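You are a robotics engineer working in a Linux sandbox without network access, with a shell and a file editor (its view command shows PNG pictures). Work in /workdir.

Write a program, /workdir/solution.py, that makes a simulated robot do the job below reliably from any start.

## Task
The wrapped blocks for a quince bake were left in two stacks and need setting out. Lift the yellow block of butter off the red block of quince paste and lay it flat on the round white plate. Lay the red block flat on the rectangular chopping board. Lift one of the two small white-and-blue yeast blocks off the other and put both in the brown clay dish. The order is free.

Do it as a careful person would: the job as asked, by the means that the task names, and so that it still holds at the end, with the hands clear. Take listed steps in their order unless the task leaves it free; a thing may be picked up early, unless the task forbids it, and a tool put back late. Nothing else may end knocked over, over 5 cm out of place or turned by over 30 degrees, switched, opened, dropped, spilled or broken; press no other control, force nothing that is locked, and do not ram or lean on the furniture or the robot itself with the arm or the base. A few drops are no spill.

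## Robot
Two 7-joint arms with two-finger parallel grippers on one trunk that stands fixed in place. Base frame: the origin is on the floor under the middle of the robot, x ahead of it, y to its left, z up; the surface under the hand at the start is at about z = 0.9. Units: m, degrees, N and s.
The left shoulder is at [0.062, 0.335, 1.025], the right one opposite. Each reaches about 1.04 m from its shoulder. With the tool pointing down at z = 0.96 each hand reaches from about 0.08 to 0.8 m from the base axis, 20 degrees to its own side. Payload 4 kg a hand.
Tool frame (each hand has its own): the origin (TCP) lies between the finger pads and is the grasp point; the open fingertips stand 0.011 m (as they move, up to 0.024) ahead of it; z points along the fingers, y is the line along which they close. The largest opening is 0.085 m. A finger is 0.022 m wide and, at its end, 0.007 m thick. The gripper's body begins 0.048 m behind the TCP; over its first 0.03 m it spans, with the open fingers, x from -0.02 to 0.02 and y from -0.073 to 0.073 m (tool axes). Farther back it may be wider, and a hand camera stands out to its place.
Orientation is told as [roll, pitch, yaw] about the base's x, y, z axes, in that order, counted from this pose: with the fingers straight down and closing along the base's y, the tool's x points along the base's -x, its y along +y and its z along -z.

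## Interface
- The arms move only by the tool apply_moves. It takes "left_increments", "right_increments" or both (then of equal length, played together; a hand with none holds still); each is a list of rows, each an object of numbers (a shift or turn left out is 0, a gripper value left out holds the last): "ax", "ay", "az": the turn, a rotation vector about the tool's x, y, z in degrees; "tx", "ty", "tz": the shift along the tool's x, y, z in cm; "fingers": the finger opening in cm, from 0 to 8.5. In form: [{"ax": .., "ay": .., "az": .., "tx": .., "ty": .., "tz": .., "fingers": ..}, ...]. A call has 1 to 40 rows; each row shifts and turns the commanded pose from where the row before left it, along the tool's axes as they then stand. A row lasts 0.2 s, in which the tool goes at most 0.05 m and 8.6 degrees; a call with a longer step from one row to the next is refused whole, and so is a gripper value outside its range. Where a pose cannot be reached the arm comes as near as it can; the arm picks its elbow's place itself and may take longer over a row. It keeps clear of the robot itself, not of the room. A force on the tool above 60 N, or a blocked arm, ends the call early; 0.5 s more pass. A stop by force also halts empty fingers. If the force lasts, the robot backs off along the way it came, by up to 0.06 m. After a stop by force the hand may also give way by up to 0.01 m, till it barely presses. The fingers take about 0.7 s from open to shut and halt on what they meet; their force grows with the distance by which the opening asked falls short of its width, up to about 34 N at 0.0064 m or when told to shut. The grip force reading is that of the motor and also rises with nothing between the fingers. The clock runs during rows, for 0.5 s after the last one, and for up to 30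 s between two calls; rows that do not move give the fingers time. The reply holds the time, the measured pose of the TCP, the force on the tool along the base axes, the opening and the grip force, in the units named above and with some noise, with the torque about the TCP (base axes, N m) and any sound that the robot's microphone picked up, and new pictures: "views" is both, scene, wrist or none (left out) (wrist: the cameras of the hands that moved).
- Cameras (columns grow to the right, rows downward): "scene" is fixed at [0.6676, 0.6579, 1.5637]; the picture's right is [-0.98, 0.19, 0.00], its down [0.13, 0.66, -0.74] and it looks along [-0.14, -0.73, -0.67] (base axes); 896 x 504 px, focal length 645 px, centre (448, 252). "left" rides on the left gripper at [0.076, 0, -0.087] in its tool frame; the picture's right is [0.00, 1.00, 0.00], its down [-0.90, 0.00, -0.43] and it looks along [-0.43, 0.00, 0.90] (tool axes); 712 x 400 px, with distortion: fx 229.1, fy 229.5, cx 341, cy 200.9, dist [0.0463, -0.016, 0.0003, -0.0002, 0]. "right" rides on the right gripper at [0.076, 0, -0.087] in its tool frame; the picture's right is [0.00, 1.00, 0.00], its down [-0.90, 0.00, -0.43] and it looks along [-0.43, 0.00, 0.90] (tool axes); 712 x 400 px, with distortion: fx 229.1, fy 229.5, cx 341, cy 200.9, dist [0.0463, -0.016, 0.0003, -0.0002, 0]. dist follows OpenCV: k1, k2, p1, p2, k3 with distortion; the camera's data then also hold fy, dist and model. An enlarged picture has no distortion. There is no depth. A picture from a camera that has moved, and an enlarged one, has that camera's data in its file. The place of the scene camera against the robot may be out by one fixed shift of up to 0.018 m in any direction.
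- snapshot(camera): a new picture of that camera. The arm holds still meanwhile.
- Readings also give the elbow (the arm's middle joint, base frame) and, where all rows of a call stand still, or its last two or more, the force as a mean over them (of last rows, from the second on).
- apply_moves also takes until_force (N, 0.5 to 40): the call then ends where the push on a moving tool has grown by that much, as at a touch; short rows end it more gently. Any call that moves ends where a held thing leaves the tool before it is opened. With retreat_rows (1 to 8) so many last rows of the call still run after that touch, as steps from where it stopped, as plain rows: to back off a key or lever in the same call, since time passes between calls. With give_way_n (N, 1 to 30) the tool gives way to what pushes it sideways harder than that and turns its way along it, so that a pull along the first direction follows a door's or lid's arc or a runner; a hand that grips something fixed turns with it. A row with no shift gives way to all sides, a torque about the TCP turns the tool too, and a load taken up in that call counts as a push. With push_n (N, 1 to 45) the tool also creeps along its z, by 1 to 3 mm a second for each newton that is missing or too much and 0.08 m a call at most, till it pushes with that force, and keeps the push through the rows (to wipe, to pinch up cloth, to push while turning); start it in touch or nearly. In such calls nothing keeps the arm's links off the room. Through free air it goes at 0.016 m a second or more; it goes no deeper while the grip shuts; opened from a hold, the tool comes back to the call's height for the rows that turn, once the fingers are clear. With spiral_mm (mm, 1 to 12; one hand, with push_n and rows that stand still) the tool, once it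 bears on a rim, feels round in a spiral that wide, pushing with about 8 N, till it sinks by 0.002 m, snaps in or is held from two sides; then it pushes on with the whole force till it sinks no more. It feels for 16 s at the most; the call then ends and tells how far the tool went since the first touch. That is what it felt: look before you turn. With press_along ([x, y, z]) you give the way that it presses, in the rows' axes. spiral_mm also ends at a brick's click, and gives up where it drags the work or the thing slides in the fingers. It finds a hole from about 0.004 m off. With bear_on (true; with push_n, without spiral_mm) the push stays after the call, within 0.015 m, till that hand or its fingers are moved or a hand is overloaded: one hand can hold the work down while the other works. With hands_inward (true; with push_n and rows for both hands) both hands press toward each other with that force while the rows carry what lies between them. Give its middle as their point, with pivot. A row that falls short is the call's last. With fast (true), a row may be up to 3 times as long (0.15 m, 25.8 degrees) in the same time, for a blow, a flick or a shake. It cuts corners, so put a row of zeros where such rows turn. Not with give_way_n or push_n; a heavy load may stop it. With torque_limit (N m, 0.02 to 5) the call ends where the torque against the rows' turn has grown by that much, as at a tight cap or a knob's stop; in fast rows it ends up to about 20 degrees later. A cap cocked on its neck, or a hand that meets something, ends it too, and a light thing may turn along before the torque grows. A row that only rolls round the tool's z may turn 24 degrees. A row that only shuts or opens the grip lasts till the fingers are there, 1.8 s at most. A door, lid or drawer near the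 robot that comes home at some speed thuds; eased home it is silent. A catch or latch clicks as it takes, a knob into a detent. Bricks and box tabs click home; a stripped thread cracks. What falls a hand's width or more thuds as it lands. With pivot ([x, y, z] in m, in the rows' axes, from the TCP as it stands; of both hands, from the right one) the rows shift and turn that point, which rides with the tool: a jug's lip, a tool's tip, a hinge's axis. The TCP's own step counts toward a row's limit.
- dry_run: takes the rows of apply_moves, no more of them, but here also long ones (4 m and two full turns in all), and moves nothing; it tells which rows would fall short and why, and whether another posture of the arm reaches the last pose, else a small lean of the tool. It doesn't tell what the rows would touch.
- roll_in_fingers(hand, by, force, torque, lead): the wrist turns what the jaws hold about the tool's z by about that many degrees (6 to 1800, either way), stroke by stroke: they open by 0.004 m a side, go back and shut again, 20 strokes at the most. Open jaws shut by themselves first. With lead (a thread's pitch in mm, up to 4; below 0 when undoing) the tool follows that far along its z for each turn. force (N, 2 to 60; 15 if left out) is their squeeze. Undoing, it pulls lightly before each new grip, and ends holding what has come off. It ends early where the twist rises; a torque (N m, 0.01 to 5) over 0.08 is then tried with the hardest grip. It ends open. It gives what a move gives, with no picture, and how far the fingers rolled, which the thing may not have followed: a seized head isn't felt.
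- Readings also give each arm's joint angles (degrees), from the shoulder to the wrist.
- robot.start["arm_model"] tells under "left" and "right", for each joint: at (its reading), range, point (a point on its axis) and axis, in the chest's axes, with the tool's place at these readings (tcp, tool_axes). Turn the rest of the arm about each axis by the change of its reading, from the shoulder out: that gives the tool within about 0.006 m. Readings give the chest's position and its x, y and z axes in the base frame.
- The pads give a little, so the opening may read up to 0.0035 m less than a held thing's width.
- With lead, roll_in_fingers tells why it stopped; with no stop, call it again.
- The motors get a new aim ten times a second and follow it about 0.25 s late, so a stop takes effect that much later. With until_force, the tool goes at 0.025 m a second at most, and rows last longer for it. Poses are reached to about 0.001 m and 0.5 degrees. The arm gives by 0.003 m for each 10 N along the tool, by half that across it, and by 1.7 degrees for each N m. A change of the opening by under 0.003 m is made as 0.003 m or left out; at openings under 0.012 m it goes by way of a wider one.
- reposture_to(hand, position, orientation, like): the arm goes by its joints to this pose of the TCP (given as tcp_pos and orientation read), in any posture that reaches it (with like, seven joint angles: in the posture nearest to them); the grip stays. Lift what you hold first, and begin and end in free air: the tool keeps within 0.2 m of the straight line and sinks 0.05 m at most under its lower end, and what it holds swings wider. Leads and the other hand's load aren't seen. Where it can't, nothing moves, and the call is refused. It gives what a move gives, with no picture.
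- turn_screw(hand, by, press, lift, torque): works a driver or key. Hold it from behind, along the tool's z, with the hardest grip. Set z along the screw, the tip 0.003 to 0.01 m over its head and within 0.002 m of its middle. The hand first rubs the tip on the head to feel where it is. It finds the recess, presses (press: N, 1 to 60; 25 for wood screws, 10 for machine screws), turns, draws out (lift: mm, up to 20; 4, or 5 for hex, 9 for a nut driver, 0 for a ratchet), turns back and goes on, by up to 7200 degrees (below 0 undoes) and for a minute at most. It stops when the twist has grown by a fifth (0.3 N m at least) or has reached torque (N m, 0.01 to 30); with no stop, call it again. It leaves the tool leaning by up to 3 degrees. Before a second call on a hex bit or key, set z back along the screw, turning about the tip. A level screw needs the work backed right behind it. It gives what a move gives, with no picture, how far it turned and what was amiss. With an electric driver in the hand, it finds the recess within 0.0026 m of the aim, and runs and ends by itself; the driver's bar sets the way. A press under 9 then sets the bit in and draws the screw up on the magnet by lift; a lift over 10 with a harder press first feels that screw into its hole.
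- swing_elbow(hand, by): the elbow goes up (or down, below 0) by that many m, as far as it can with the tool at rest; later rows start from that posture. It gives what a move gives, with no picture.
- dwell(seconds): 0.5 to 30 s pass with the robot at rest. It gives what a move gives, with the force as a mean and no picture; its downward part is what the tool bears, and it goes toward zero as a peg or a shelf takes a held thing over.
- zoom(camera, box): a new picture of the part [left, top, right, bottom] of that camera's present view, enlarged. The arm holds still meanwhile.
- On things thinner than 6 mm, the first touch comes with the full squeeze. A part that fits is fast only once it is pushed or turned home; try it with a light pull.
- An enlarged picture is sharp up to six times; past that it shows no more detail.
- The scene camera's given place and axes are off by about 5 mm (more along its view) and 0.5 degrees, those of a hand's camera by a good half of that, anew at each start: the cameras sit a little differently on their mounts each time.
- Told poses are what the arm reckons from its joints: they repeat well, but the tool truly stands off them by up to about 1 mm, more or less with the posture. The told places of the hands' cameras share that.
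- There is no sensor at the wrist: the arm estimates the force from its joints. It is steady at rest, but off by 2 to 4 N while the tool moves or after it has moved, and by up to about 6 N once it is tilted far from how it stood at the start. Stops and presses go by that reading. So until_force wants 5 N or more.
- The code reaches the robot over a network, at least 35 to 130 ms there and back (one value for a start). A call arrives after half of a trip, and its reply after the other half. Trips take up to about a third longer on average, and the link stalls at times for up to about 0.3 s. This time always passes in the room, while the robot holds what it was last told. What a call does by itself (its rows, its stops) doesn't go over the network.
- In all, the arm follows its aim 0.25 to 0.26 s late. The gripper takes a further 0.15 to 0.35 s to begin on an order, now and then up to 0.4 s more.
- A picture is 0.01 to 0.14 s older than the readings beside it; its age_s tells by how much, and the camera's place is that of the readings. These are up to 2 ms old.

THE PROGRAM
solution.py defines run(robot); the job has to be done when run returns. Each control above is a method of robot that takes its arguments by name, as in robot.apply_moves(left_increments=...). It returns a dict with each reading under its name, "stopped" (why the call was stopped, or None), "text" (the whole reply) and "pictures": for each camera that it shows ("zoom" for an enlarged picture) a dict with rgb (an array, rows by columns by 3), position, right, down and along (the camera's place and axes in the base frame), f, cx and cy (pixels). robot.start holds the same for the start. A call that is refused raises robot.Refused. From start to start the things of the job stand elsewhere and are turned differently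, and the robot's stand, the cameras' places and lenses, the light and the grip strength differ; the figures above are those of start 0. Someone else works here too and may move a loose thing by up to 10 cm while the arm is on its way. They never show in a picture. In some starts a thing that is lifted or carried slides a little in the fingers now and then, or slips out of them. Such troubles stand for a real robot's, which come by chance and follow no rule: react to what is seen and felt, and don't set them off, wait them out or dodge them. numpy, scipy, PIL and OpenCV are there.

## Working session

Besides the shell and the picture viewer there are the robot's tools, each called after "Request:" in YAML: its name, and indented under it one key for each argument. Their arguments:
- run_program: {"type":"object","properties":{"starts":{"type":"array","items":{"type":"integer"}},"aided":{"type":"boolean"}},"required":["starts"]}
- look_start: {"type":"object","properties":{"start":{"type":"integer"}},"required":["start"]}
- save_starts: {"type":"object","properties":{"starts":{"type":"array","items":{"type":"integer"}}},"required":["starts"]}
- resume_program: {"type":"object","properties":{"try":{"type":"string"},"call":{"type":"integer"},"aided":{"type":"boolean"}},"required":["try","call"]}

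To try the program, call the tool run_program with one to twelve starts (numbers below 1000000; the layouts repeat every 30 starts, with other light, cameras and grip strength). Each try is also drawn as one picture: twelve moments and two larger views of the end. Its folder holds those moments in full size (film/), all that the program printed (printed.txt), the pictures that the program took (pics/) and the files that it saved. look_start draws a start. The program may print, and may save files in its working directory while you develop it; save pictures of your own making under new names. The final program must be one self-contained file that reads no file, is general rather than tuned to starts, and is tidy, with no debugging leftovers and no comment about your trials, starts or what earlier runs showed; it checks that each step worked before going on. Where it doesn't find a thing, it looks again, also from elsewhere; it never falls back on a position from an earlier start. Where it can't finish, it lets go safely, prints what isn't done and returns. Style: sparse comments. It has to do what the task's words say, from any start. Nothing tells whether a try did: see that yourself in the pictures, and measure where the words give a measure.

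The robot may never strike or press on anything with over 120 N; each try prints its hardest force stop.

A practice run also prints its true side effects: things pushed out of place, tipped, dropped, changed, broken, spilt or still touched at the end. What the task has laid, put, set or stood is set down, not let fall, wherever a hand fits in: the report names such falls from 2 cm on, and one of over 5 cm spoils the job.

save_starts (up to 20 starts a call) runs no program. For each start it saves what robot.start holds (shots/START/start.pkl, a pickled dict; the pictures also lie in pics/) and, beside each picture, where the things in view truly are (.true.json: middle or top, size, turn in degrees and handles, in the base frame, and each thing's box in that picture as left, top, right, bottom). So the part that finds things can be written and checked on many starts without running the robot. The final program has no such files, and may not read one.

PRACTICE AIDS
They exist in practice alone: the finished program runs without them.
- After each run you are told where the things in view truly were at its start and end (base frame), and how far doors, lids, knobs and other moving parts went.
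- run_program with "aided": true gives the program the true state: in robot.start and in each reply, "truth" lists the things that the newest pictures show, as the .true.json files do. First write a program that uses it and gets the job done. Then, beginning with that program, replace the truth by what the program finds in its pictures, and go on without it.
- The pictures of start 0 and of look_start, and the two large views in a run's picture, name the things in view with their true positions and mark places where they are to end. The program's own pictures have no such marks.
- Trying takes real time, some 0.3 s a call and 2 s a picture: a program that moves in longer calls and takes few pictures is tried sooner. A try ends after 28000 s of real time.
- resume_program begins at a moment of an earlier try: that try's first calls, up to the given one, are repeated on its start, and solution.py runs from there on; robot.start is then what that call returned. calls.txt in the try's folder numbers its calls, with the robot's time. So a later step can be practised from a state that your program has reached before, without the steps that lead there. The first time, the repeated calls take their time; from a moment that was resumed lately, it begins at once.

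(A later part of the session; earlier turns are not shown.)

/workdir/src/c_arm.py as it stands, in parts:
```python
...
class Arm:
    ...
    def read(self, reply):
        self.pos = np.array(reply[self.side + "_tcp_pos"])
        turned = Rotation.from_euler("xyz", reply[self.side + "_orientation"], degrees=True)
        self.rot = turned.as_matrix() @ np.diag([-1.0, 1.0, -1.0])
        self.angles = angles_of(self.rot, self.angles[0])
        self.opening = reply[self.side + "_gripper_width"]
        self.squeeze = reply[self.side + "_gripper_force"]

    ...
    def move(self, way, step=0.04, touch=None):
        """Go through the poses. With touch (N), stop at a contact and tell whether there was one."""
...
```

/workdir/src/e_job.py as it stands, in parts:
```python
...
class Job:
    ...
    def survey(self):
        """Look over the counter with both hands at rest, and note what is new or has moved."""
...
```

```bash
cd /workdir && cat src/e_job.py src/z_debug.py build.sh
```

```text
# ---------------------------------------------------------------- the job

BLOCKS = ("butter", "quince", "first yeast", "second yeast")
WORK_MIDDLE, WORK_SPAN = np.array([0.62, 0.08, COUNTER]), 0.66
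ATTEMPTS = 7
FIRM_GRIP = 16


def kind_of(name):
    return name.split()[-1]


def is_stack(thing):
    return thing.size != SIZE[thing.kind]


def cubes(stack):
    """The upper and the lower yeast block of a stack."""
    half = stack.rot[:, 2] * stack.size[2] / 4
    return [replace(stack, pos=stack.pos + s * half, size=SIZE["yeast"]) for s in (1, -1)]


class Job:
    def __init__(self, robot):
        self.arms = [Arm(robot, "left"), Arm(robot, "right")]
        self.things = {}
        self.done = set()
        self.holder = None

    def others(self, *names):
        return [thing for name, thing in self.things.items() if name not in names]

    def arm_for(self, *points):
        """The arm nearest to these points, with the other one out of its way."""
        near, far = sorted(self.arms, key=lambda arm: max(apart(p, arm.shoulder) for p in points))
        far.park()
        return near

    # -- finding things

    def candidates(self, name, views, middle, span, slack):
        """Fitted poses for the named thing, best first."""
        kind, others = kind_of(name), self.others(name)
        found = [fit(guess, views, slack, others) for guess in guesses(kind, views, middle, span, others)]
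        if kind in PLACE_OF:
            blocks = [t for t in others if t.kind in PLACE_OF]
            found = [t for t in found if COUNTER - 0.012 < t.bottom < COUNTER + 0.07 and all(
                b.gap((cubes(t)[0] if is_stack(t) else t).pos[None])[0] > 0.004 for b in blocks)]
        return sorted(found, key=lambda t: -t.match - 0.04 * (t.upright_axis == 2) - 0.04 * is_stack(t))

    def note(self, name, thing):
        if is_stack(thing):
            mate = next(n for n in BLOCKS if n != name and kind_of(n) == "yeast")
            thing, self.things[mate] = cubes(thing)
        self.things[name] = thing

    def survey(self):
        """Look over the counter with both hands at rest, and note what is new or has moved."""
        views = []
        for arm in self.arms:
            arm.park()
        for arm in self.arms:
            views.append(arm.look(arm.pos + 0.25 * toward(arm.angles[0]) - 0.38 * UP, 0.32))
        for name in ("butter", "quince", "first yeast", "plate", "board", "dish"):
            known = self.things.get(name)
            if known and max(fit(known, [v], SLIDING, self.others(name), reaches=(0.008, 0.004)).match
                             for v in views) > 0.5:
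                continue
            found = [t for v in views for t in self.candidates(name, [v], WORK_MIDDLE, WORK_SPAN, SLIDING)[:1]]
            best = max(found, key=lambda t: t.match + 0.1 * lies_flat(t), default=None)
            if best and best.match > (GOOD_MATCH if known else 0.5):
                self.note(name, best)
                if known and apart(known.pos, best.pos) > 0.02:
                    self.done -= {n for n in BLOCKS if name in (n, PLACE_OF[kind_of(n)])}

    def leads(self, name):
        """Places worth a close look: where the thing was last, then what wider views suggest."""
        stations = [(0.5, 0.05), (0.52, -0.25), (0.5, 0.35), (0.66, 0.05)]
        if name in self.things:
            last = self.things[name]
            yield last
            stations.insert(0, last.pos[:2] - [0.06, 0])
        for station in stations:
            arm = self.arm_for(station)
            arm.hover(np.array([*station, COUNTER + 0.36]))
            below = np.array([station[0] + 0.07, station[1], COUNTER])
            found = self.candidates(name, [arm.look(below, 0.22)], below, 0.42, SLIDING)
            tried = []
            for thing in found:
                if thing.match > 0.4 and len(tried) < 2 and all(apart(thing.pos, t.pos) > 0.06 for t in tried):
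                    tried.append(thing)
                    yield thing

    def locate(self, name):
        """Measure where the thing is from two close views, searching for it if need be."""
        kind = kind_of(name)
        place = self.things.get(PLACE_OF.get(kind))
        for lead in self.leads(name):
            for _ in range(3):
                arm = self.arm_for(lead.pos, (place or lead).pos)
                outward = toward(bearing(lead.pos - arm.shoulder))
                inward = np.array([0, np.sign(WORK_MIDDLE[1] - lead.pos[1]), 0])
                views = []
                for shift in (0.045 * inward - 0.09 * outward, -0.015 * outward):
                    arm.hover(np.append((lead.pos + shift)[:2], max(lead.top, COUNTER + 0.05) + 0.2))
                    views.append(arm.look(lead.pos, 0.105 if kind in PLACE_OF else 0.17))
                found = self.candidates(name, views, lead.pos, 0.18, FREE if kind in PLACE_OF else SLIDING)
                if not found or found[0].match < GOOD_MATCH:
                    break
                shifted, lead = apart(found[0].pos, lead.pos) > 0.035, found[0]
                if not shifted:
                    self.note(name, lead)
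                    self.refit_neighbours(name, views)
                    if kind in PLACE_OF:
                        self.note(name, self.settled(name, lead, views))
                    return
        self.things.pop(name, None)
        raise Trouble(f"the {name} is not to be seen")

    def refit_neighbours(self, name, views):
        middle = self.things[name].pos
        for other, thing in list(self.things.items()):
            if other != name and distance_outside(thing, middle) < 0.05:
                if thing.kind != "yeast" or apart(thing.pos, middle) > 0.025:
                    self.refit(other, views)

    def refit(self, name, views):
        """Update a thing from these views, if they show it; tell whether they did."""
        thing = self.things[name]
        found = fit(thing, views, SLIDING, self.others(name))
        if found.match < GOOD_MATCH and thing.kind != "yeast":
            found = (self.candidates(name, views, thing.pos, 0.25, SLIDING) + [found])[0]
        if found.match >= GOOD_MATCH:
            self.things[name] = found
        return found.match >= GOOD_MATCH

    def settled(self, name, block, views):
        """The block put level on whatever bears it, unless it is seen to lean."""
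        others = self.others(name)
        level = fit(block.levelled(), views, LEVEL, others)
        if block.tilt > 4 and level.match < block.match - 0.03:
            return block
        floors = [COUNTER] + [floor_of(t) for t in others if distance_outside(t, level.pos) < 0]
        drop = min((level.bottom - floor for floor in floors), key=abs)
        if abs(drop) > 0.008:
            return level
        return fit(replace(level, pos=level.pos - drop * UP), views[-1:], SLIDING, others, reaches=(0.005, 0.003))

    # -- moving a block

    def pick(self, name, place):
        block, others = self.things[name], self.others(name)
        for arm in sorted(self.arms, key=lambda a: max(apart(t.pos, a.shoulder) for t in (block, place))):
            grip = best_grip(arm, block, place, others)
            if grip:
                break
        else:
            raise Trouble(f"there is no room to grip the {name}")
        next(a for a in self.arms if a is not arm).park()
        arm.set_fingers(grip.opening)
        arm.travel(*raised(grip.pos, grip.rot, block.top + 0.03))

        seen = self.seen_by(arm, name)
        if apart(seen.pos, block.pos) > 0.012:
            raise Trouble(f"the {name} has moved")
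        spin = seen.rot @ block.rot.T
        pos, rot = seen.pos + spin @ (grip.pos - block.pos), spin @ grip.rot
        arm.move([raised(pos, rot, block.top + 0.028)])
        if arm.move([(pos, rot)], step=0.005, touch=8) and np.linalg.norm(arm.pos - pos) > 0.004:
            raise Trouble(f"the fingers met something on their way to the {name}")
        if apart(self.seen_by(arm, name, 0.45).pos, seen.pos) > 0.007:
            raise Trouble(f"the {name} has moved")

        self.holder = arm
        for overlap in (0.006, 0.009, 0.012, 0.016):
            arm.set_fingers(grip.width - overlap)
            if arm.squeeze > FIRM_GRIP:
                break
        if abs(arm.opening - grip.width + 0.001) > 0.0045 or arm.squeeze < 8:
            raise Trouble(f"the fingers did not close on the {name}")
        self.things[name] = replace(seen, pos=seen.pos + arm.rot[:, 1] * ((arm.pos - seen.pos) @ arm.rot[:, 1]))
        return arm, grip.width

    def seen_by(self, arm, name, least=GOOD_MATCH):
        """The resting block as the hand's camera shows it now."""
        block = self.things[name]
        seen = fit(block, [arm.look(block.pos, 0.085)], SLIDING, self.others(name))
        if seen.match < least:
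            raise Trouble(f"the {name} is not where it was")
        self.things[name] = seen
        return seen

    def carry(self, arm, name, way, **options):
        """Move with the block in the hand, and keep track of it."""
        block, pos, rot = self.things[name], arm.pos, arm.rot
        try:
            touched = arm.move(way, **options)
        finally:
            spin = arm.rot @ rot.T
            self.things[name] = replace(block, pos=arm.pos + spin @ (block.pos - pos), rot=spin @ block.rot)
        if arm.squeeze < 3:
            raise Trouble(f"the {name} has slipped out")
        return touched

    def check_load(self, arm, name):
        """See how the block sits in the fingers, and where its place is now."""
        block, place = self.things[name], PLACE_OF[kind_of(name)]
        view = arm.look(block.pos - 0.03 * UP + 0.02 * toward(arm.angles[0]), 0.13)
        starts = [replace(block, pos=block.pos - sunk * UP) for sunk in (0, 0.012, 0.024)]
        seen = max((fit(start, [view], IN_FINGERS, axes=arm.rot, reaches=(0.006, 0.006, 0.004, 0.003, 0.002))
                    for start in starts), key=lambda t: t.match)
        if seen.match > 0.55 and np.linalg.norm(seen.hull() - block.hull(), axis=1).max() > 0.007:
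            self.things[name] = seen
        if lies_flat(block):
            before = self.things[place].pos
            self.refit(place, [view])
            for other in BLOCKS:
                if other != name and other in self.done and PLACE_OF[kind_of(other)] == place:
                    self.things[other].pos = self.things[other].pos + self.things[place].pos - before
                    self.refit(other, [view])

    def put(self, arm, name, width):
        place, flat = PLACE_OF[kind_of(name)], lies_flat(self.things[name])
        checked = False
        for _ in range(8):
            block, others = self.things[name], self.others(name)
            plan = best_set_down(arm, block, arm.pos, arm.rot, width, self.things[place], others)
            if not plan:
                raise Trouble(f"there is no room to set the {name} down")
            _, pos, rot = plan
            if not checked or apart(pos, arm.pos) > 0.006:
                self.carry(arm, name, carry_way(arm, block, pos, rot, others), step=0.031)
                self.check_load(arm, name)
                checked = True
                continue
            self.carry(arm, name, [(np.append(pos[:2], arm.pos[2]), rot)])
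            touched = self.carry(arm, name, [(pos + 0.01 * UP, rot)], step=0.005, touch=7)
            touched = touched or self.carry(arm, name, [(pos - 0.012 * UP, rot)], step=0.002, touch=6)
            self.check_load(arm, name)
            if touched and (not flat or self.may_let_go(name)):
                self.let_go(arm)
                return
            checked = False
        raise Trouble(f"the {name} did not come to rest on its place")

    def may_let_go(self, name):
        block, place = self.things[name], self.things[PLACE_OF[kind_of(name)]]
        return lies_in(replace(block.levelled(), pos=block.pos), place) and block.tilt < 15

    def let_go(self, arm):
        arm.set_fingers(arm.opening + 0.012)
        self.holder = None
        arm.move([backed(arm.pos, arm.rot, 0.06)], step=0.015)
        arm.set_fingers(FULL_OPENING)

    def recover(self, name):
        """Leave the hand empty and clear, after lowering whatever it still holds."""
        arm = self.holder
        if arm and arm.squeeze >= 3:
            self.carry(arm, name, [(np.append(arm.pos[:2], COUNTER + 0.015), arm.rot)], step=0.003, touch=6)
        if arm:
            self.let_go(arm)

    def is_set_out(self, name):
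        block, place = self.things[name], self.things[PLACE_OF[kind_of(name)]]
        leaves_room = name != "first yeast" or "second yeast" in self.done or apart(block.pos, place.pos) > 0.015
        return lies_in(block, place) and leaves_room

    def set_out(self, name):
        place, handled = PLACE_OF[kind_of(name)], False
        fell = False
        for attempt in range(ATTEMPTS + 1):
            try:
                self.recover(name)
                if place not in self.things:
                    self.locate(place)
                self.locate(name)
                block = self.things[name]
                if self.is_set_out(name) and not (fell and any(
                        best_grip(arm, block, self.things[place], self.others(name)) for arm in self.arms)):
                    self.done.add(name)
                    return
                if attempt < ATTEMPTS:
                    arm, width = self.pick(name, self.things[place])
                    fell = True
                    self.put(arm, name, width)
                    fell = False
            except Trouble as trouble:
                print(f"{name}: {trouble}")

    def run(self):
        for arm in self.arms:
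            arm.move([(np.array([0.33, arm.rest[0][1], 1.22]), arm.rot)])
        self.survey()
        for _ in range(2):
            for name in BLOCKS:
                if name not in self.done:
                    self.set_out(name)
            self.survey()
            if len(self.done) == len(BLOCKS):
                break


def run(robot):
    job = Job(robot)
    try:
        job.run()
    except (Trouble, robot.Refused) as trouble:
        print(f"Stopped: {trouble}")
    missing = [name for name in BLOCKS if name not in job.done]
    print("Not set out: " + ", ".join(missing) if missing else "All four blocks are set out.")


# ================= development logging only
import pickle, time, builtins, traceback
LOG, PICS, TRUTH = [], [], {}
_N = {'butter pack':'butter','quince paste pack':'quince','yeast pack':'yeast','dessert plate':'plate','clay dish':'dish','wooden board':'board'}
def _log(*a): LOG.append(' '.join(map(str,a)))
def print(*a):
    _log('!!',*a); builtins.print(' '.join(map(str,a))[:110])
def _fmt(t):
    if t is None: return 'None'
    s=f"{t.kind} {t.pos.round(4)} up{t.upright_axis}{'S' if is_stack(t) else ''} tilt{t.tilt:.0f} yaw{bearing(t.rot[:,0 if t.upright_axis else 1]):.0f} m{t.match:.2f}"
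    c=TRUTH.get(t.kind)
    if c:
        b=min(c,key=lambda u:np.linalg.norm(t.pos-u['centre'])); s+=f" | err {((t.pos-b['centre'])*1000).round(1)} true yaw{b['yaw']:.0f} tilt{b['tilt']}"
    return s
class _Robot:
    def __init__(s,r): s.r=r; s.start=r.start; s.Refused=r.Refused; s.last=r.start
    def apply_moves(s,**k):
        r=s.last=s.r.apply_moves(**k); h='left' if 'left_increments' in k else 'right'
        extra=[l[:150] for l in r['text'].split('\n') if not l.startswith(('left_','right_','chest','clock','stopped','left joints','right joints'))]
        _log('   mv',h[0],len(k[h+'_increments']),k.get('until_force',''),'t',r['clock'],r[h+'_tcp_pos'],r[h+'_orientation'],'w',r[h+'_gripper_width'],r[h+'_gripper_force'],'F',r[h+'_ft_force'],'elb',r[h+'_elbow'],'j67',r[h+'_joint angles'][5:],(r['stopped'] or '')[:70],extra or '')
        return r
    def zoom(s,**k):
        r=s.r.zoom(**k); p=dict(r['pictures']['zoom']); p['rgb']=cv2.imencode('.png',p['rgb'])[1]
        by={}
        for t in r.get('truth',[]):
            if t['name'] in _N and 'centre' in t: by.setdefault(_N[t['name']],[]).append(t)
        TRUTH.update(by)
        who=[f.name for f in traceback.extract_stack() if f.name in('survey','leads','locate','seen_by','check_load')][-1:]
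        _log('   pic',len(PICS),who,k['box'])
        PICS.append(dict(tag=(who+['x'])[0]+':'+k['camera'],cam='zoom',pic=p,truth=r.get('truth',[]),r={a:b for a,b in s.last.items() if a not in('pictures','truth','text','arm_model')}))
        return r
def _trace(method):
    f=getattr(Job,method)
    def g(self,*a,**k):
        names=[x for x in a if isinstance(x,str)]; t0=time.process_time()
        if method in('pick','put','set_out'): _log('>>',method,names)
        r=f(self,*a,**k)
        if method=='survey':
            for n,t in self.things.items(): _log('  survey',n,_fmt(t))
        elif method=='candidates':
            for t in r[:3]: _log('     cand',_fmt(t))
            _log('     cpu %.2f'%(time.process_time()-t0))
        elif method not in('pick','put','set_out'): _log('  ',method,r if method=='refit' else '',_fmt(self.things.get(names[0])))
        return r
    setattr(Job,method,g)
for _m in('survey','candidates','locate','refit','seen_by','check_load','pick','put','set_out'): _trace(_m)
_run=run
def run(robot):
    try: _run(_Robot(robot))
    finally:
        pickle.dump(PICS,open('log.pkl','wb')); open('log.txt','w').write('\n'.join(LOG))
#!/bin/bash
cd /workdir; cat src/[a-e]_*.py > solution.py
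for x in "$@"; do cat src/$x.py >> solution.py; done
python3 -m py_compile solution.py
```

```bash
cd /workdir && python3 - <<'E'
s=open('src/e_job.py').read()
s=s.replace("""        for arm in self.arms:
            arm.move([(np.array([0.33, arm.rest[0][1], 1.22]), arm.rot)])
        self.survey()
""","""        self.survey()
""")
open('src/e_job.py','w').write(s)
E
./build.sh z_debug
```

```text
(no output)
```

Request:
run_program:
  starts: [0,11]
  aided: true

```text
start 0: the program ran to its end; ended at 1051 s after 698 calls; force stops 0; side effects: none; picture: runs/008_start0/film.png
truly, at the start (base frame, m): butter pack middle [0.58, 0.09, 0.97], turned -90.0 degrees; dessert plate top [0.574, 0.252, 0.904], turned 0.0 degrees; quince paste pack middle [0.58, 0.09, 0.925], turned 0.0 degrees; wooden board middle [0.81, 0.09, 0.909], turned -90.0 degrees; yeast pack middle [0.58, -0.07, 0.952], turned -90.0 degrees; clay dish top [0.751, -0.191, 0.906], turned 156.0 degrees; yeast pack middle [0.58, -0.07, 0.917], turned -90.0 degrees; dessert plate middle [0.574, 0.252, 0.91], turned 0.0 degrees; clay dish middle [0.751, -0.191, 0.921], turned 156.0 degrees
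truly, at the end (base frame, m): butter pack middle [0.574, 0.254, 0.929], turned -15.0 degrees; dessert plate top [0.574, 0.252, 0.904], turned 0.0 degrees; quince paste pack middle [0.808, 0.089, 0.943], turned 0.0 degrees; wooden board middle [0.81, 0.09, 0.909], turned -90.0 degrees; yeast pack middle [0.58, -0.07, 0.952], turned -90.0 degrees; clay dish top [0.751, -0.191, 0.906], turned 156.0 degrees; yeast pack middle [0.58, -0.07, 0.917], turned -90.0 degrees
truly, parts that move: wide top drawer slides from 0 (shut) to 400 (open) mm: 0 at the start, 0 to 0 on the way, 0 at the end; soap pump slides from 0 (shut) to 18 (open) mm: -0 at the start, -0 to -0 on the way, -0 at the end; wide middle drawer slides from 0 (shut) to 400 (open) mm: 0 at the start, 0 to 0 on the way, 0 at the end; water filter lever turns from 0 (shut) to 80 (open) degrees: 0 at the start, 0 to 0 on the way, 0 at the end
first yeast: the dish is not to be seen
first yeast: the dish is not to be seen
first yeast: the dish is not to be seen
first yeast: the dish is not to be seen
first yeast: the dish is not to be seen
first yeast: the dish is not to be seen
first yeast: the dish is not to be seen
first yeast: the dish is not to be seen
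second yeast: the dish is not to be seen
second yeast: the dish is not to be seen
second yeast: the dish is not to be seen
second yeast: the dish is not to be seen
second yeast: the dish is not to be seen
second yeast: the dish is not to be seen
second yeast: the dish is not to be seen
second yeast: the dish is not to be seen
first yeast: the dish is not to be seen
first yeast: the dish is not to be seen
first yeast: the dish is not to be seen
first yeast: the dish is not to be seen
first yeast: the dish is not to be seen
first yeast: the dish is not to be seen
first yeast: the dish is not to be seen
first yeast: the dish is not to be seen
second yeast: the dish is not to be seen
second yeast: the dish is not to be seen
second yeast: the dish is not to be seen
second yeast: the dish is not to be seen
second yeast: the dish is not to be seen
second yeast: the dish is not to be seen
second yeast: the dish is not to be seen
second yeast: the dish is not to be seen
Not set out: first yeast, second yeast

start 11: the program ran to its end; ended at 431 s after 323 calls; force stops 0; side effects: none; picture: runs/008_start11/film.png
truly, at the start (base frame, m): butter pack middle [0.45, 0.057, 0.97], turned -90.0 degrees; dessert plate top [0.47, 0.392, 0.904], turned -143.0 degrees; quince paste pack middle [0.45, 0.057, 0.925], turned 0.0 degrees; wooden board middle [0.68, 0.057, 0.909], turned -90.0 degrees; yeast pack middle [0.45, -0.103, 0.952], turned -90.0 degrees; clay dish top [0.468, -0.286, 0.906], turned 169.0 degrees; yeast pack middle [0.45, -0.103, 0.917], turned -90.0 degrees; clay dish middle [0.468, -0.286, 0.921], turned 169.0 degrees; soap pump middle [0.804, -0.183, 1.054], slid to -0.0 (shut 0.0, open 0.018); dessert plate middle [0.47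, 0.392, 0.91], turned -143.0 degrees; soap dispenser middle [0.814, -0.179, 0.961], turned -70.0 degrees; oil cruet middle [0.815, -0.287, 0.977], turned -90.0 degrees
truly, at the end (base frame, m): butter pack middle [0.47, 0.392, 0.929], turned 30.0 degrees; dessert plate top [0.47, 0.392, 0.904], turned -143.0 degrees; quince paste pack middle [0.682, 0.056, 0.943], turned 0.0 degrees; wooden board middle [0.68, 0.057, 0.909], turned -90.0 degrees; yeast pack middle [0.491, -0.29, 0.923], turned -100.0 degrees; clay dish top [0.467, -0.286, 0.906], turned 169.0 degrees; yeast pack middle [0.447, -0.285, 0.923], turned 80.0 degrees; clay dish middle [0.467, -0.286, 0.921], turned 169.0 degrees; dessert plate middle [0.47, 0.392, 0.91], turned -143.0 degrees
truly, parts that move: soap pump slides from 0 (shut) to 18 (open) mm: -0 at the start, -0 to -0 on the way, -0 at the end; wide top drawer slides from 0 (shut) to 400 (open) mm: 0 at the start, 0 to 0 on the way, 0 at the end; wide middle drawer slides from 0 (shut) to 400 (open) mm: 0 at the start, 0 to 0 on the way, 0 at the end; water filter lever turns from 0 (shut) to 80 (open) degrees: 0 at the start, 0 to 0 on the way, 0 at the end; tap lever turns from 0 (shut) to 28 (open) degrees: -0 at the start, -0 to -0 on the way, -0 at the end; tap temperature collar turns from 0 (shut) to 60 (open) degrees: 0 at the start, 0 to 0 on the way, 0 at the end
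second yeast: the second yeast is not where it was
second yeast: the second yeast is not where it was
second yeast: the second yeast did not come to rest on its place
second yeast: the second yeast did not come to rest on its place
second yeast: stopped in row 4 (right hand): the held thing left the tool; the commanded pose is now the measu
second yeast: the second yeast is not to be seen
second yeast: the second yeast is not to be seen
All four blocks are set out.
```

```bash
cd /workdir && cut -c1-200 runs/008_start0/log.txt | head -150
```

```text
   mv l 26  t 5.8 [0.2997, 0.3498, 1.2801] [0.0, 38.0, 168.2] w 0.0851 0.0 F [0.4, 2.0, 0.4] elb [-0.132, 0.2451, 1.39] j67 [86.2, 38.7]  
   mv r 26  t 11.5 [0.2994, -0.3505, 1.2794] [0.1, 37.9, -168.0] w 0.0851 0.1 F [1.5, -0.1, 2.5] elb [-0.089, -0.189, 1.3921] j67 [92.0, 50.6]  
   pic 0 ['survey'] [97, 8, 584, 282]
   pic 1 ['survey'] [97, 8, 583, 282]
     cand butter [0.3846 0.0014 0.935 ] up1 tilt0 yaw90 m0.54 | err [-195.4  -88.6  -35. ] true yaw-90 tilt0
     cand butter [0.3789 0.0243 0.96  ] up1 tilt0 yaw90 m0.49 | err [-201.1  -65.7  -10. ] true yaw-90 tilt0
     cand butter [0.3744 0.0426 0.98  ] up1 tilt0 yaw90 m0.44 | err [-205.6  -47.4   10. ] true yaw-90 tilt0
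     cpu 0.81
     cand butter [0.5874 0.1025 0.95  ] up2 tilt0 yaw91 m0.79 | err [  7.4  12.5 -20. ] true yaw-90 tilt0
     cand butter [0.5733 0.0787 0.97  ] up2 tilt0 yaw90 m0.66 | err [ -6.7 -11.3  -0. ] true yaw-90 tilt0
     cand butter [0.6013 0.1077 0.935 ] up1 tilt0 yaw90 m0.49 | err [ 21.3  17.7 -35. ] true yaw-90 tilt0
     cpu 0.76
     cand quince [ 0.6644 -0.1175  0.925 ] up2 tilt0 yaw128 m0.17 | err [  84.4 -207.5   -0. ] true yaw0 tilt0
     cand quince [ 0.6506 -0.0964  0.943 ] up2 tilt0 yaw128 m0.17 | err [  70.6 -186.4   18. ] true yaw0 tilt0
     cand quince [0.4987 0.1365 0.955 ] up0 tilt0 yaw-55 m0.20 | err [-81.3  46.5  30. ] true yaw0 tilt0
     cpu 0.62
     cand quince [0.5479 0.0444 0.943 ] up2 tilt0 yaw93 m0.24 | err [-32.1 -45.6  18. ] true yaw0 tilt0
     cand quince [0.5543 0.0625 0.925 ] up2 tilt0 yaw90 m0.23 | err [-25.7 -27.5   0. ] true yaw0 tilt0
     cand quince [ 0.5142 -0.018   0.955 ] up0 tilt0 yaw154 m0.14 | err [ -65.8 -108.    30. ] true yaw0 tilt0
     cpu 0.63
     cand yeast [0.3019 0.2233 0.96  ] up2S tilt0 yaw87 m0.33 | err [-278.1  293.3    8. ] true yaw-90 tilt0
     cand yeast [0.5458 0.0764 0.96  ] up2S tilt0 yaw89 m0.32 | err [-34.2 146.4   8. ] true yaw-90 tilt0
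     cand yeast [0.3009 0.2182 0.938 ] up2S tilt0 yaw87 m0.30 | err [-279.1  288.2  -14. ] true yaw-90 tilt0
     cpu 0.46
     cand yeast [ 0.5765 -0.0719  0.945 ] up0 tilt0 yaw89 m0.74 | err [-3.5 -1.9 -7. ] true yaw-90 tilt0
     cand yeast [ 0.5587 -0.0904  0.96  ] up2S tilt0 yaw147 m0.60 | err [-21.3 -20.4   8. ] true yaw-90 tilt0
     cand yeast [ 0.5901 -0.0563  0.923 ] up0 tilt0 yaw90 m0.67 | err [10.1 13.7  6. ] true yaw-90 tilt0
     cpu 0.46
     cand plate [0.5679 0.2556 0.91  ] up2 tilt0 yaw-2 m0.97
     cand plate [0.7923 0.0489 0.91  ] up2 tilt0 yaw-10 m0.31
     cand plate [0.7924 0.1413 0.91  ] up2 tilt0 yaw-8 m0.27
     cpu 0.02
     cand plate [0.5664 0.2378 0.91  ] up2 tilt0 yaw-6 m0.88
     cand plate [0.7799 0.0309 0.91  ] up2 tilt0 yaw7 m0.33
     cand plate [0.3003 0.0012 0.91  ] up2 tilt0 yaw8 m0.19
     cpu 0.02
     cand board [0.8047 0.0934 0.909 ] up2 tilt0 yaw90 m0.93 | err [-5.3  3.4 -0. ] true yaw-90 tilt0
     cand board [0.3172 0.3776 0.909 ] up2 tilt0 yaw90 m0.55 | err [-492.8  287.6    0. ] true yaw-90 tilt0
     cand board [0.3176 0.2369 0.909 ] up2 tilt0 yaw90 m0.53 | err [-492.4  146.9    0. ] true yaw-90 tilt0
     cpu 0.06
     cand board [0.8016 0.0824 0.909 ] up2 tilt0 yaw90 m0.91 | err [-8.4 -7.6 -0. ] true yaw-90 tilt0
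     cand board [ 0.3157 -0.2254  0.909 ] up2 tilt0 yaw90 m0.56 | err [-494.3 -315.4    0. ] true yaw-90 tilt0
     cand board [0.7087 0.0785 0.909 ] up2 tilt0 yaw90 m0.20 | err [-101.3  -11.5   -0. ] true yaw-90 tilt0
     cpu 0.06
     cand dish [0.581  0.1036 0.921 ] up2 tilt0 yaw-5 m0.18
     cand dish [ 0.7294 -0.1759  0.921 ] up2 tilt0 yaw-13 m0.13
     cand dish [0.3001 0.3034 0.921 ] up2 tilt0 yaw20 m0.11
     cpu 0.02
     cand dish [ 0.7405 -0.1954  0.921 ] up2 tilt0 yaw8 m0.39
     cand dish [0.5812 0.0743 0.921 ] up2 tilt0 yaw2 m0.21
     cpu 0.02
  survey butter butter [0.5874 0.1025 0.95  ] up2 tilt0 yaw91 m0.79 | err [  7.4  12.5 -20. ] true yaw-90 tilt0
  survey first yeast yeast [ 0.5765 -0.0719  0.945 ] up0 tilt0 yaw89 m0.74 | err [-3.5 -1.9 -7. ] true yaw-90 tilt0
  survey plate plate [0.5679 0.2556 0.91  ] up2 tilt0 yaw-2 m0.97
  survey board board [0.8047 0.0934 0.909 ] up2 tilt0 yaw90 m0.93 | err [-5.3  3.4 -0. ] true yaw-90 tilt0
>> set_out ['butter']
   mv l 10  t 18.4 [0.4755, 0.1097, 1.0591] [0.2, 24.9, 151.2] w 0.0851 0.1 F [0.3, 1.1, -0.4] elb [0.1269, 0.3582, 1.439] j67 [46.7, -10.4]  
   pic 2 ['locate'] [93, 17, 485, 237]
   mv l 2  t 19.5 [0.5438, 0.1217, 1.0602] [-0.3, 25.1, 156.3] w 0.0851 0.1 F [-0.4, -0.4, 0.2] elb [0.184, 0.36, 1.426] j67 [49.7, -16.8]  
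   pic 3 ['locate'] [146, 75, 535, 293]
     cand butter [0.5784 0.0922 0.9661] up2 tilt1 yaw90 m0.86 | err [-1.6  2.2 -3.9] true yaw-90 tilt0
     cand butter [0.5783 0.0922 0.9662] up2 tilt1 yaw90 m0.86 | err [-1.7  2.2 -3.8] true yaw-90 tilt0
     cand butter [0.5783 0.0922 0.9661] up2 tilt1 yaw90 m0.86 | err [-1.7  2.2 -3.9] true yaw-90 tilt0
     cpu 0.19
   locate  butter [0.5782 0.0923 0.9662] up2 tilt0 yaw90 m0.86 | err [-1.8  2.3 -3.8] true yaw-90 tilt0
>> pick ['butter']
   mv l 1  t 20.6 [0.5438, 0.1229, 1.0601] [-0.3, 25.1, 156.3] w 0.0851 0.3 F [-1.0, -0.3, -1.2] elb [0.184, 0.36, 1.426] j67 [49.7, -16.6]  
   mv l 10  t 23.2 [0.5783, 0.1135, 1.0166] [0.1, 25.1, 89.8] w 0.0851 0.0 F [0.3, -0.5, -0.6] elb [0.3398, 0.4481, 1.316] j67 [70.5, 55.0]  
   pic 4 ['seen_by'] [124, 95, 555, 337]
   seen_by  butter [0.5802 0.0929 0.9662] up2 tilt0 yaw90 m0.91 | err [ 0.2  2.9 -3.8] true yaw-90 tilt0
   mv l 1  t 24.1 [0.5802, 0.114, 1.0144] [0.1, 25.1, 90.4] w 0.0851 0.0 F [0.0, -1.1, -0.9] elb [0.3411, 0.448, 1.3151] j67 [70.0, 54.7]  
   mv l 10 8 t 26.6 [0.5801, 0.0944, 0.9726] [0.0, 24.6, 89.8] w 0.0851 0.0 F [1.1, 0.0, -1.3] elb [0.358, 0.4411, 1.3001] j67 [64.6, 52.7]  
   pic 5 ['seen_by'] [43, 66, 636, 400]
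   seen_by  butter [0.5799 0.0929 0.9662] up2 tilt0 yaw90 m0.90 | err [-0.1  2.9 -3.8] true yaw-90 tilt0
   mv l 1  t 28.4 [0.5802, 0.0946, 0.9726] [0.0, 24.6, 89.8] w 0.0581 17.9 F [0.2, -1.0, -1.3] elb [0.3579, 0.4408, 1.3011] j67 [64.5, 52.7]  
>> put ['butter']
   mv l 13  t 31.6 [0.5655, 0.2562, 0.9803] [0.4, 25.0, 165.5] w 0.0581 18.4 F [0.3, 0.1, -2.0] elb [0.1882, 0.391, 1.4209] j67 [34.2, -8.2]  
   pic 6 ['check_load'] [0, 0, 712, 400]
   refit True plate [0.5703 0.2545 0.91  ] up2 tilt0 yaw8 m0.91 | err [-3.7  2.5  0. ] true yaw0 tilt0
   check_load  butter [0.5672 0.2557 0.974 ] up2 tilt1 yaw166 m0.91 | err [-2.8  0.7 -4. ] true yaw-15 tilt1
   mv l 1  t 32.5 [0.5684, 0.2546, 0.9799] [-0.2, 24.4, 164.7] w 0.0581 18.4 F [0.0, 0.4, -2.7] elb [0.1931, 0.3901, 1.419] j67 [35.4, -8.5]  
   mv l 7 7 t 34.5 [0.5691, 0.2551, 0.9459] [-0.1, 24.7, 165.2] w 0.0581 18.7 F [0.0, 1.3, -1.6] elb [0.2121, 0.3919, 1.412] j67 [29.2, -13.3]  
   mv l 12 6 t 37.3 [0.5694, 0.2549, 0.931] [0.0, 24.6, 164.7] w 0.0581 17.2 F [0.2, 0.7, -1.9] elb [0.2218, 0.3919, 1.4078] j67 [26.9, -13.8] stopped in row 11 (left hand): the force on the tool chan
   pic 7 ['check_load'] [0, 0, 712, 400]
   refit True plate [0.5696 0.2545 0.91  ] up2 tilt0 yaw3 m0.86 | err [-4.4  2.5  0. ] true yaw0 tilt0
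   check_load  butter [0.5711 0.2544 0.9246] up2 tilt0 yaw165 m0.91 | err [-2.9  0.4 -3.4] true yaw-15 tilt0
   mv l 1  t 38.6 [0.5695, 0.255, 0.9312] [-0.1, 24.6, 164.7] w 0.0708 0.0 F [0.9, 0.6, -0.8] elb [0.2218, 0.3919, 1.4078] j67 [26.9, -13.8]  
   mv l 5  t 40.2 [0.5444, 0.2614, 0.9859] [-0.1, 24.7, 164.7] w 0.0708 0.0 F [0.5, -0.3, -0.3] elb [0.1669, 0.391, 1.427] j67 [34.6, -6.5]  
   mv l 1  t 41.3 [0.5445, 0.2613, 0.9858] [-0.1, 24.6, 164.7] w 0.0851 0.1 F [0.1, 0.0, 0.2] elb [0.167, 0.3921, 1.4271] j67 [34.6, -6.4]  
   mv l 5  t 42.9 [0.4502, 0.2334, 1.0397] [0.1, 25.1, 165.3] w 0.0851 0.0 F [0.6, 0.4, -1.4] elb [0.041, 0.325, 1.4451] j67 [41.6, 6.3]  
   pic 8 ['locate'] [97, 12, 478, 226]
   mv l 2  t 44.1 [0.5246, 0.2622, 1.0391] [0.4, 25.0, 171.0] w 0.0851 0.0 F [1.0, 0.5, 0.2] elb [0.119, 0.3743, 1.4388] j67 [42.7, -9.8]  
   pic 9 ['locate'] [149, 77, 530, 291]
     cand butter [0.5714 0.2555 0.926 ] up2 tilt2 yaw165 m0.90 | err [-2.6  1.5 -3. ] true yaw-15 tilt0
     cand butter [0.5714 0.2554 0.9261] up2 tilt2 yaw165 m0.89 | err [-2.6  1.4 -2.9] true yaw-15 tilt0
     cand butter [0.5697 0.2543 0.9323] up1 tilt28 yaw-17 m0.63 | err [-4.3  0.3  3.3] true yaw-15 tilt0
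     cpu 0.19
   refit True plate [0.5699 0.2535 0.91  ] up2 tilt0 yaw4 m0.86 | err [-4.1  1.5 -0. ] true yaw0 tilt0
   locate  butter [0.5712 0.2552 0.929 ] up2 tilt0 yaw165 m0.91 | err [-2.8  1.2 -0. ] true yaw-15 tilt0
>> set_out ['quince']
   mv l 6  t 46.2 [0.4733, 0.0677, 1.1491] [-0.1, 24.6, 147.0] w 0.0851 0.1 F [1.9, 0.9, -0.9] elb [0.139, 0.3561, 1.4369] j67 [64.4, -11.1]  
   pic 10 ['leads'] [66, 20, 566, 301]
     cand quince [0.5773 0.0928 0.925 ] up2 tilt0 yaw1 m0.89 | err [-2.7  2.8 -0. ] true yaw0 tilt0
     cand quince [0.5561 0.083  0.973 ] up0 tilt0 yaw180 m0.71 | err [-23.9  -7.   48. ] true yaw0 tilt0
     cand quince [0.558  0.0872 0.955 ] up0 tilt0 yaw-180 m0.63 | err [-22.   -2.8  30. ] true yaw0 tilt0
     cpu 0.42
   mv l 3  t 47.9 [0.4671, 0.1021, 1.0398] [0.0, 25.1, 150.0] w 0.0851 0.0 F [-0.5, 1.0, 0.1] elb [0.1359, 0.362, 1.4379] j67 [43.3, -14.3]  
   pic 11 ['locate'] [101, 24, 482, 238]
   mv l 2  t 49.0 [0.5337, 0.1143, 1.0395] [0.1, 24.9, 155.1] w 0.0851 0.2 F [0.7, 0.5, -0.3] elb [0.1909, 0.365, 1.4231] j67 [46.7, -19.2]  
   pic 12 ['locate'] [150, 76, 531, 290]
     cand quince [0.5782 0.0925 0.9211] up2 tilt2 yaw0 m0.98 | err [-1.8  2.5 -3.9] true yaw0 tilt0
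     cand quince [0.5782 0.0924 0.9212] up2 tilt1 yaw0 m0.97 | err [-1.8  2.4 -3.8] true yaw0 tilt0
     cand quince [0.5658 0.0966 0.9598] up0 tilt17 yaw-178 m0.31 | err [-14.2   6.6  34.8] true yaw0 tilt0
     cpu 0.15
   locate  quince [0.5774 0.0922 0.925 ] up2 tilt0 yaw-0 m0.90 | err [-2.6  2.2 -0. ] true yaw0 tilt0
>> pick ['quince']
   mv l 1  t 50.0 [0.5333, 0.1146, 1.0398] [0.0, 25.1, 155.1] w 0.0851 0.2 F [0.5, 0.6, 0.3] elb [0.1899, 0.364, 1.424] j67 [46.4, -19.4]  
   mv l 7  t 52.0 [0.5417, 0.092, 0.9803] [-0.3, 34.8, 179.8] w 0.0851 0.1 F [0.2, 1.3, 1.1] elb [0.193, 0.277, 1.4211] j67 [36.2, -77.6]  
   pic 13 ['seen_by'] [137, 95, 542, 322]
   seen_by  quince [0.5785 0.0914 0.925 ] up2 tilt0 yaw1 m0.80 | err [-1.5  1.4 -0. ] true yaw0 tilt0
   mv l 1  t 52.9 [0.5447, 0.0909, 0.9777] [0.4, 35.1, -179.3] w 0.0851 0.1 F [0.4, 0.4, 1.1] elb [0.195, 0.2748, 1.4201] j67 [35.4, -79.4]  
   mv l 11 8 t 55.6 [0.5758, 0.0914, 0.933] [-0.2, 35.1, -179.7] w 0.0851 0.0 F [-0.5, 1.5, -0.4] elb [0.233, 0.2511, 1.4002] j67 [30.3, -84.9]  
   pic 14 ['seen_by'] [48, 72, 631, 400]
   seen_by  quince [0.5769 0.0908 0.925 ] up2 tilt0 yaw0 m0.88 | err [-3.1  0.8 -0. ] true yaw0 tilt0
   mv l 1  t 57.6 [0.5755, 0.0905, 0.934] [-0.2, 35.2, -179.3] w 0.0675 18.6 F [0.4, 0.7, 1.8] elb [0.232, 0.2499, 1.3999] j67 [30.7, -85.4]  
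>> put ['quince']
   mv l 10  t 61.0 [0.8027, 0.0939, 0.987] [0.2, 35.1, 179.4] w 0.0675 17.5 F [1.2, 1.5, -4.1] elb [0.368, 0.2671, 1.3041] j67 [49.5, -42.5]  
   pic 15 ['check_load'] [0, 10, 693, 400]
   refit True board [0.8073 0.0899 0.909 ] up2 tilt0 yaw90 m0.86 | err [-2.7 -0.1 -0. ] true yaw-90 tilt0
   check_load  quince [0.8069 0.0944 0.968 ] up2 tilt0 yaw-1 m0.98 | err [-0.1  0.4 -8. ] true yaw-1 tilt1
   mv l 1  t 61.9 [0.8024, 0.0889, 0.9862] [0.1, 35.0, 179.8] w 0.0675 17.9 F [0.8, 1.1, -4.9] elb [0.3688, 0.262, 1.3019] j67 [50.2, -43.2]  
   mv l 3 7 t 63.8 [0.8038, 0.0892, 0.9714] [-0.1, 35.4, -179.9] w 0.0675 18.1 F [-0.6, 0.7, -5.0] elb [0.3713, 0.259, 1.2991] j67 [47.9, -45.3]  
   mv l 11 6 t 66.9 [0.8024, 0.0895, 0.9542] [-0.1, 35.3, -179.9] w 0.0675 17.7 F [-1.2, 1.0, -0.5] elb [0.3731, 0.2569, 1.2959] j67 [45.6, -46.6] stopped in row 11 (left hand): the force on the tool 
   pic 16 ['check_load'] [14, 34, 664, 400]
   refit True board [0.807  0.0891 0.909 ] up2 tilt0 yaw90 m0.83 | err [-3.  -0.9 -0. ] true yaw-90 tilt0
   check_load  quince [0.8067 0.0901 0.9352] up2 tilt0 yaw0 m0.98 | err [-0.3  1.1 -7.8] true yaw0 tilt0
   mv l 1  t 68.2 [0.8025, 0.0895, 0.9544] [-0.1, 35.3, -179.9] w 0.0796 0.1 F [-0.2, 1.0, 0.0] elb [0.3731, 0.2569, 1.2959] j67 [45.6, -46.6]  
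   mv l 5  t 69.7 [0.7678, 0.0896, 1.0028] [-0.1, 35.3, -180.0] w 0.0796 0.1 F [1.8, 1.4, -0.2] elb [0.3402, 0.2649, 1.3321] j67 [48.3, -46.8]  
   mv l 1  t 70.7 [0.7677, 0.0896, 1.0028] [-0.1, 35.3, -180.0] w 0.0851 0.1 F [1.8, 1.4, 0.2] elb [0.3402, 0.2649, 1.3321] j67 [48.2, -46.8]  
   mv l 6  t 72.7 [0.6905, 0.0856, 1.0507] [0.2, 24.8, 158.5] w 0.0851 0.0 F [0.0, 0.5, -0.4] elb [0.3189, 0.3222, 1.3569] j67 [60.9, -16.0]  
   pic 17 ['locate'] [101, 17, 482, 231]
   mv l 2  t 73.9 [0.7614, 0.1056, 1.0498] [-0.3, 25.1, 161.4] w 0.0851 0.0 F [1.1, 0.6, -0.1] elb [0.368, 0.3082, 1.3111] j67 [68.5, -12.4]  
   pic 18 ['locate'] [150, 77, 531, 291]
     cand quince [0.8054 0.0915 0.9387] up2 tilt1 yaw0 m0.98 | err [-2.6  2.5 -4.3] true yaw0 tilt0
     cand quince [0.8055 0.0915 0.9387] up2 tilt1 yaw0 m0.97 | err [-2.5  2.5 -4.3] true yaw0 tilt0
     cand quince [0.8031 0.0946 0.9447] up1 tilt30 yaw1 m0.65 | err [-4.9  5.6  1.7] true yaw0 tilt0
     cpu 0.16
   refit True board [0.8071 0.0923 0.909 ] up2 tilt0 yaw90 m0.79 | err [-2.9  2.3 -0. ] true yaw-90 tilt0
   locate  quince [0.8043 0.0915 0.943 ] up2 tilt0 yaw0 m0.86 | err [-3.7  2.5 -0. ] true yaw0 tilt0
>> set_out ['first yeast']
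```

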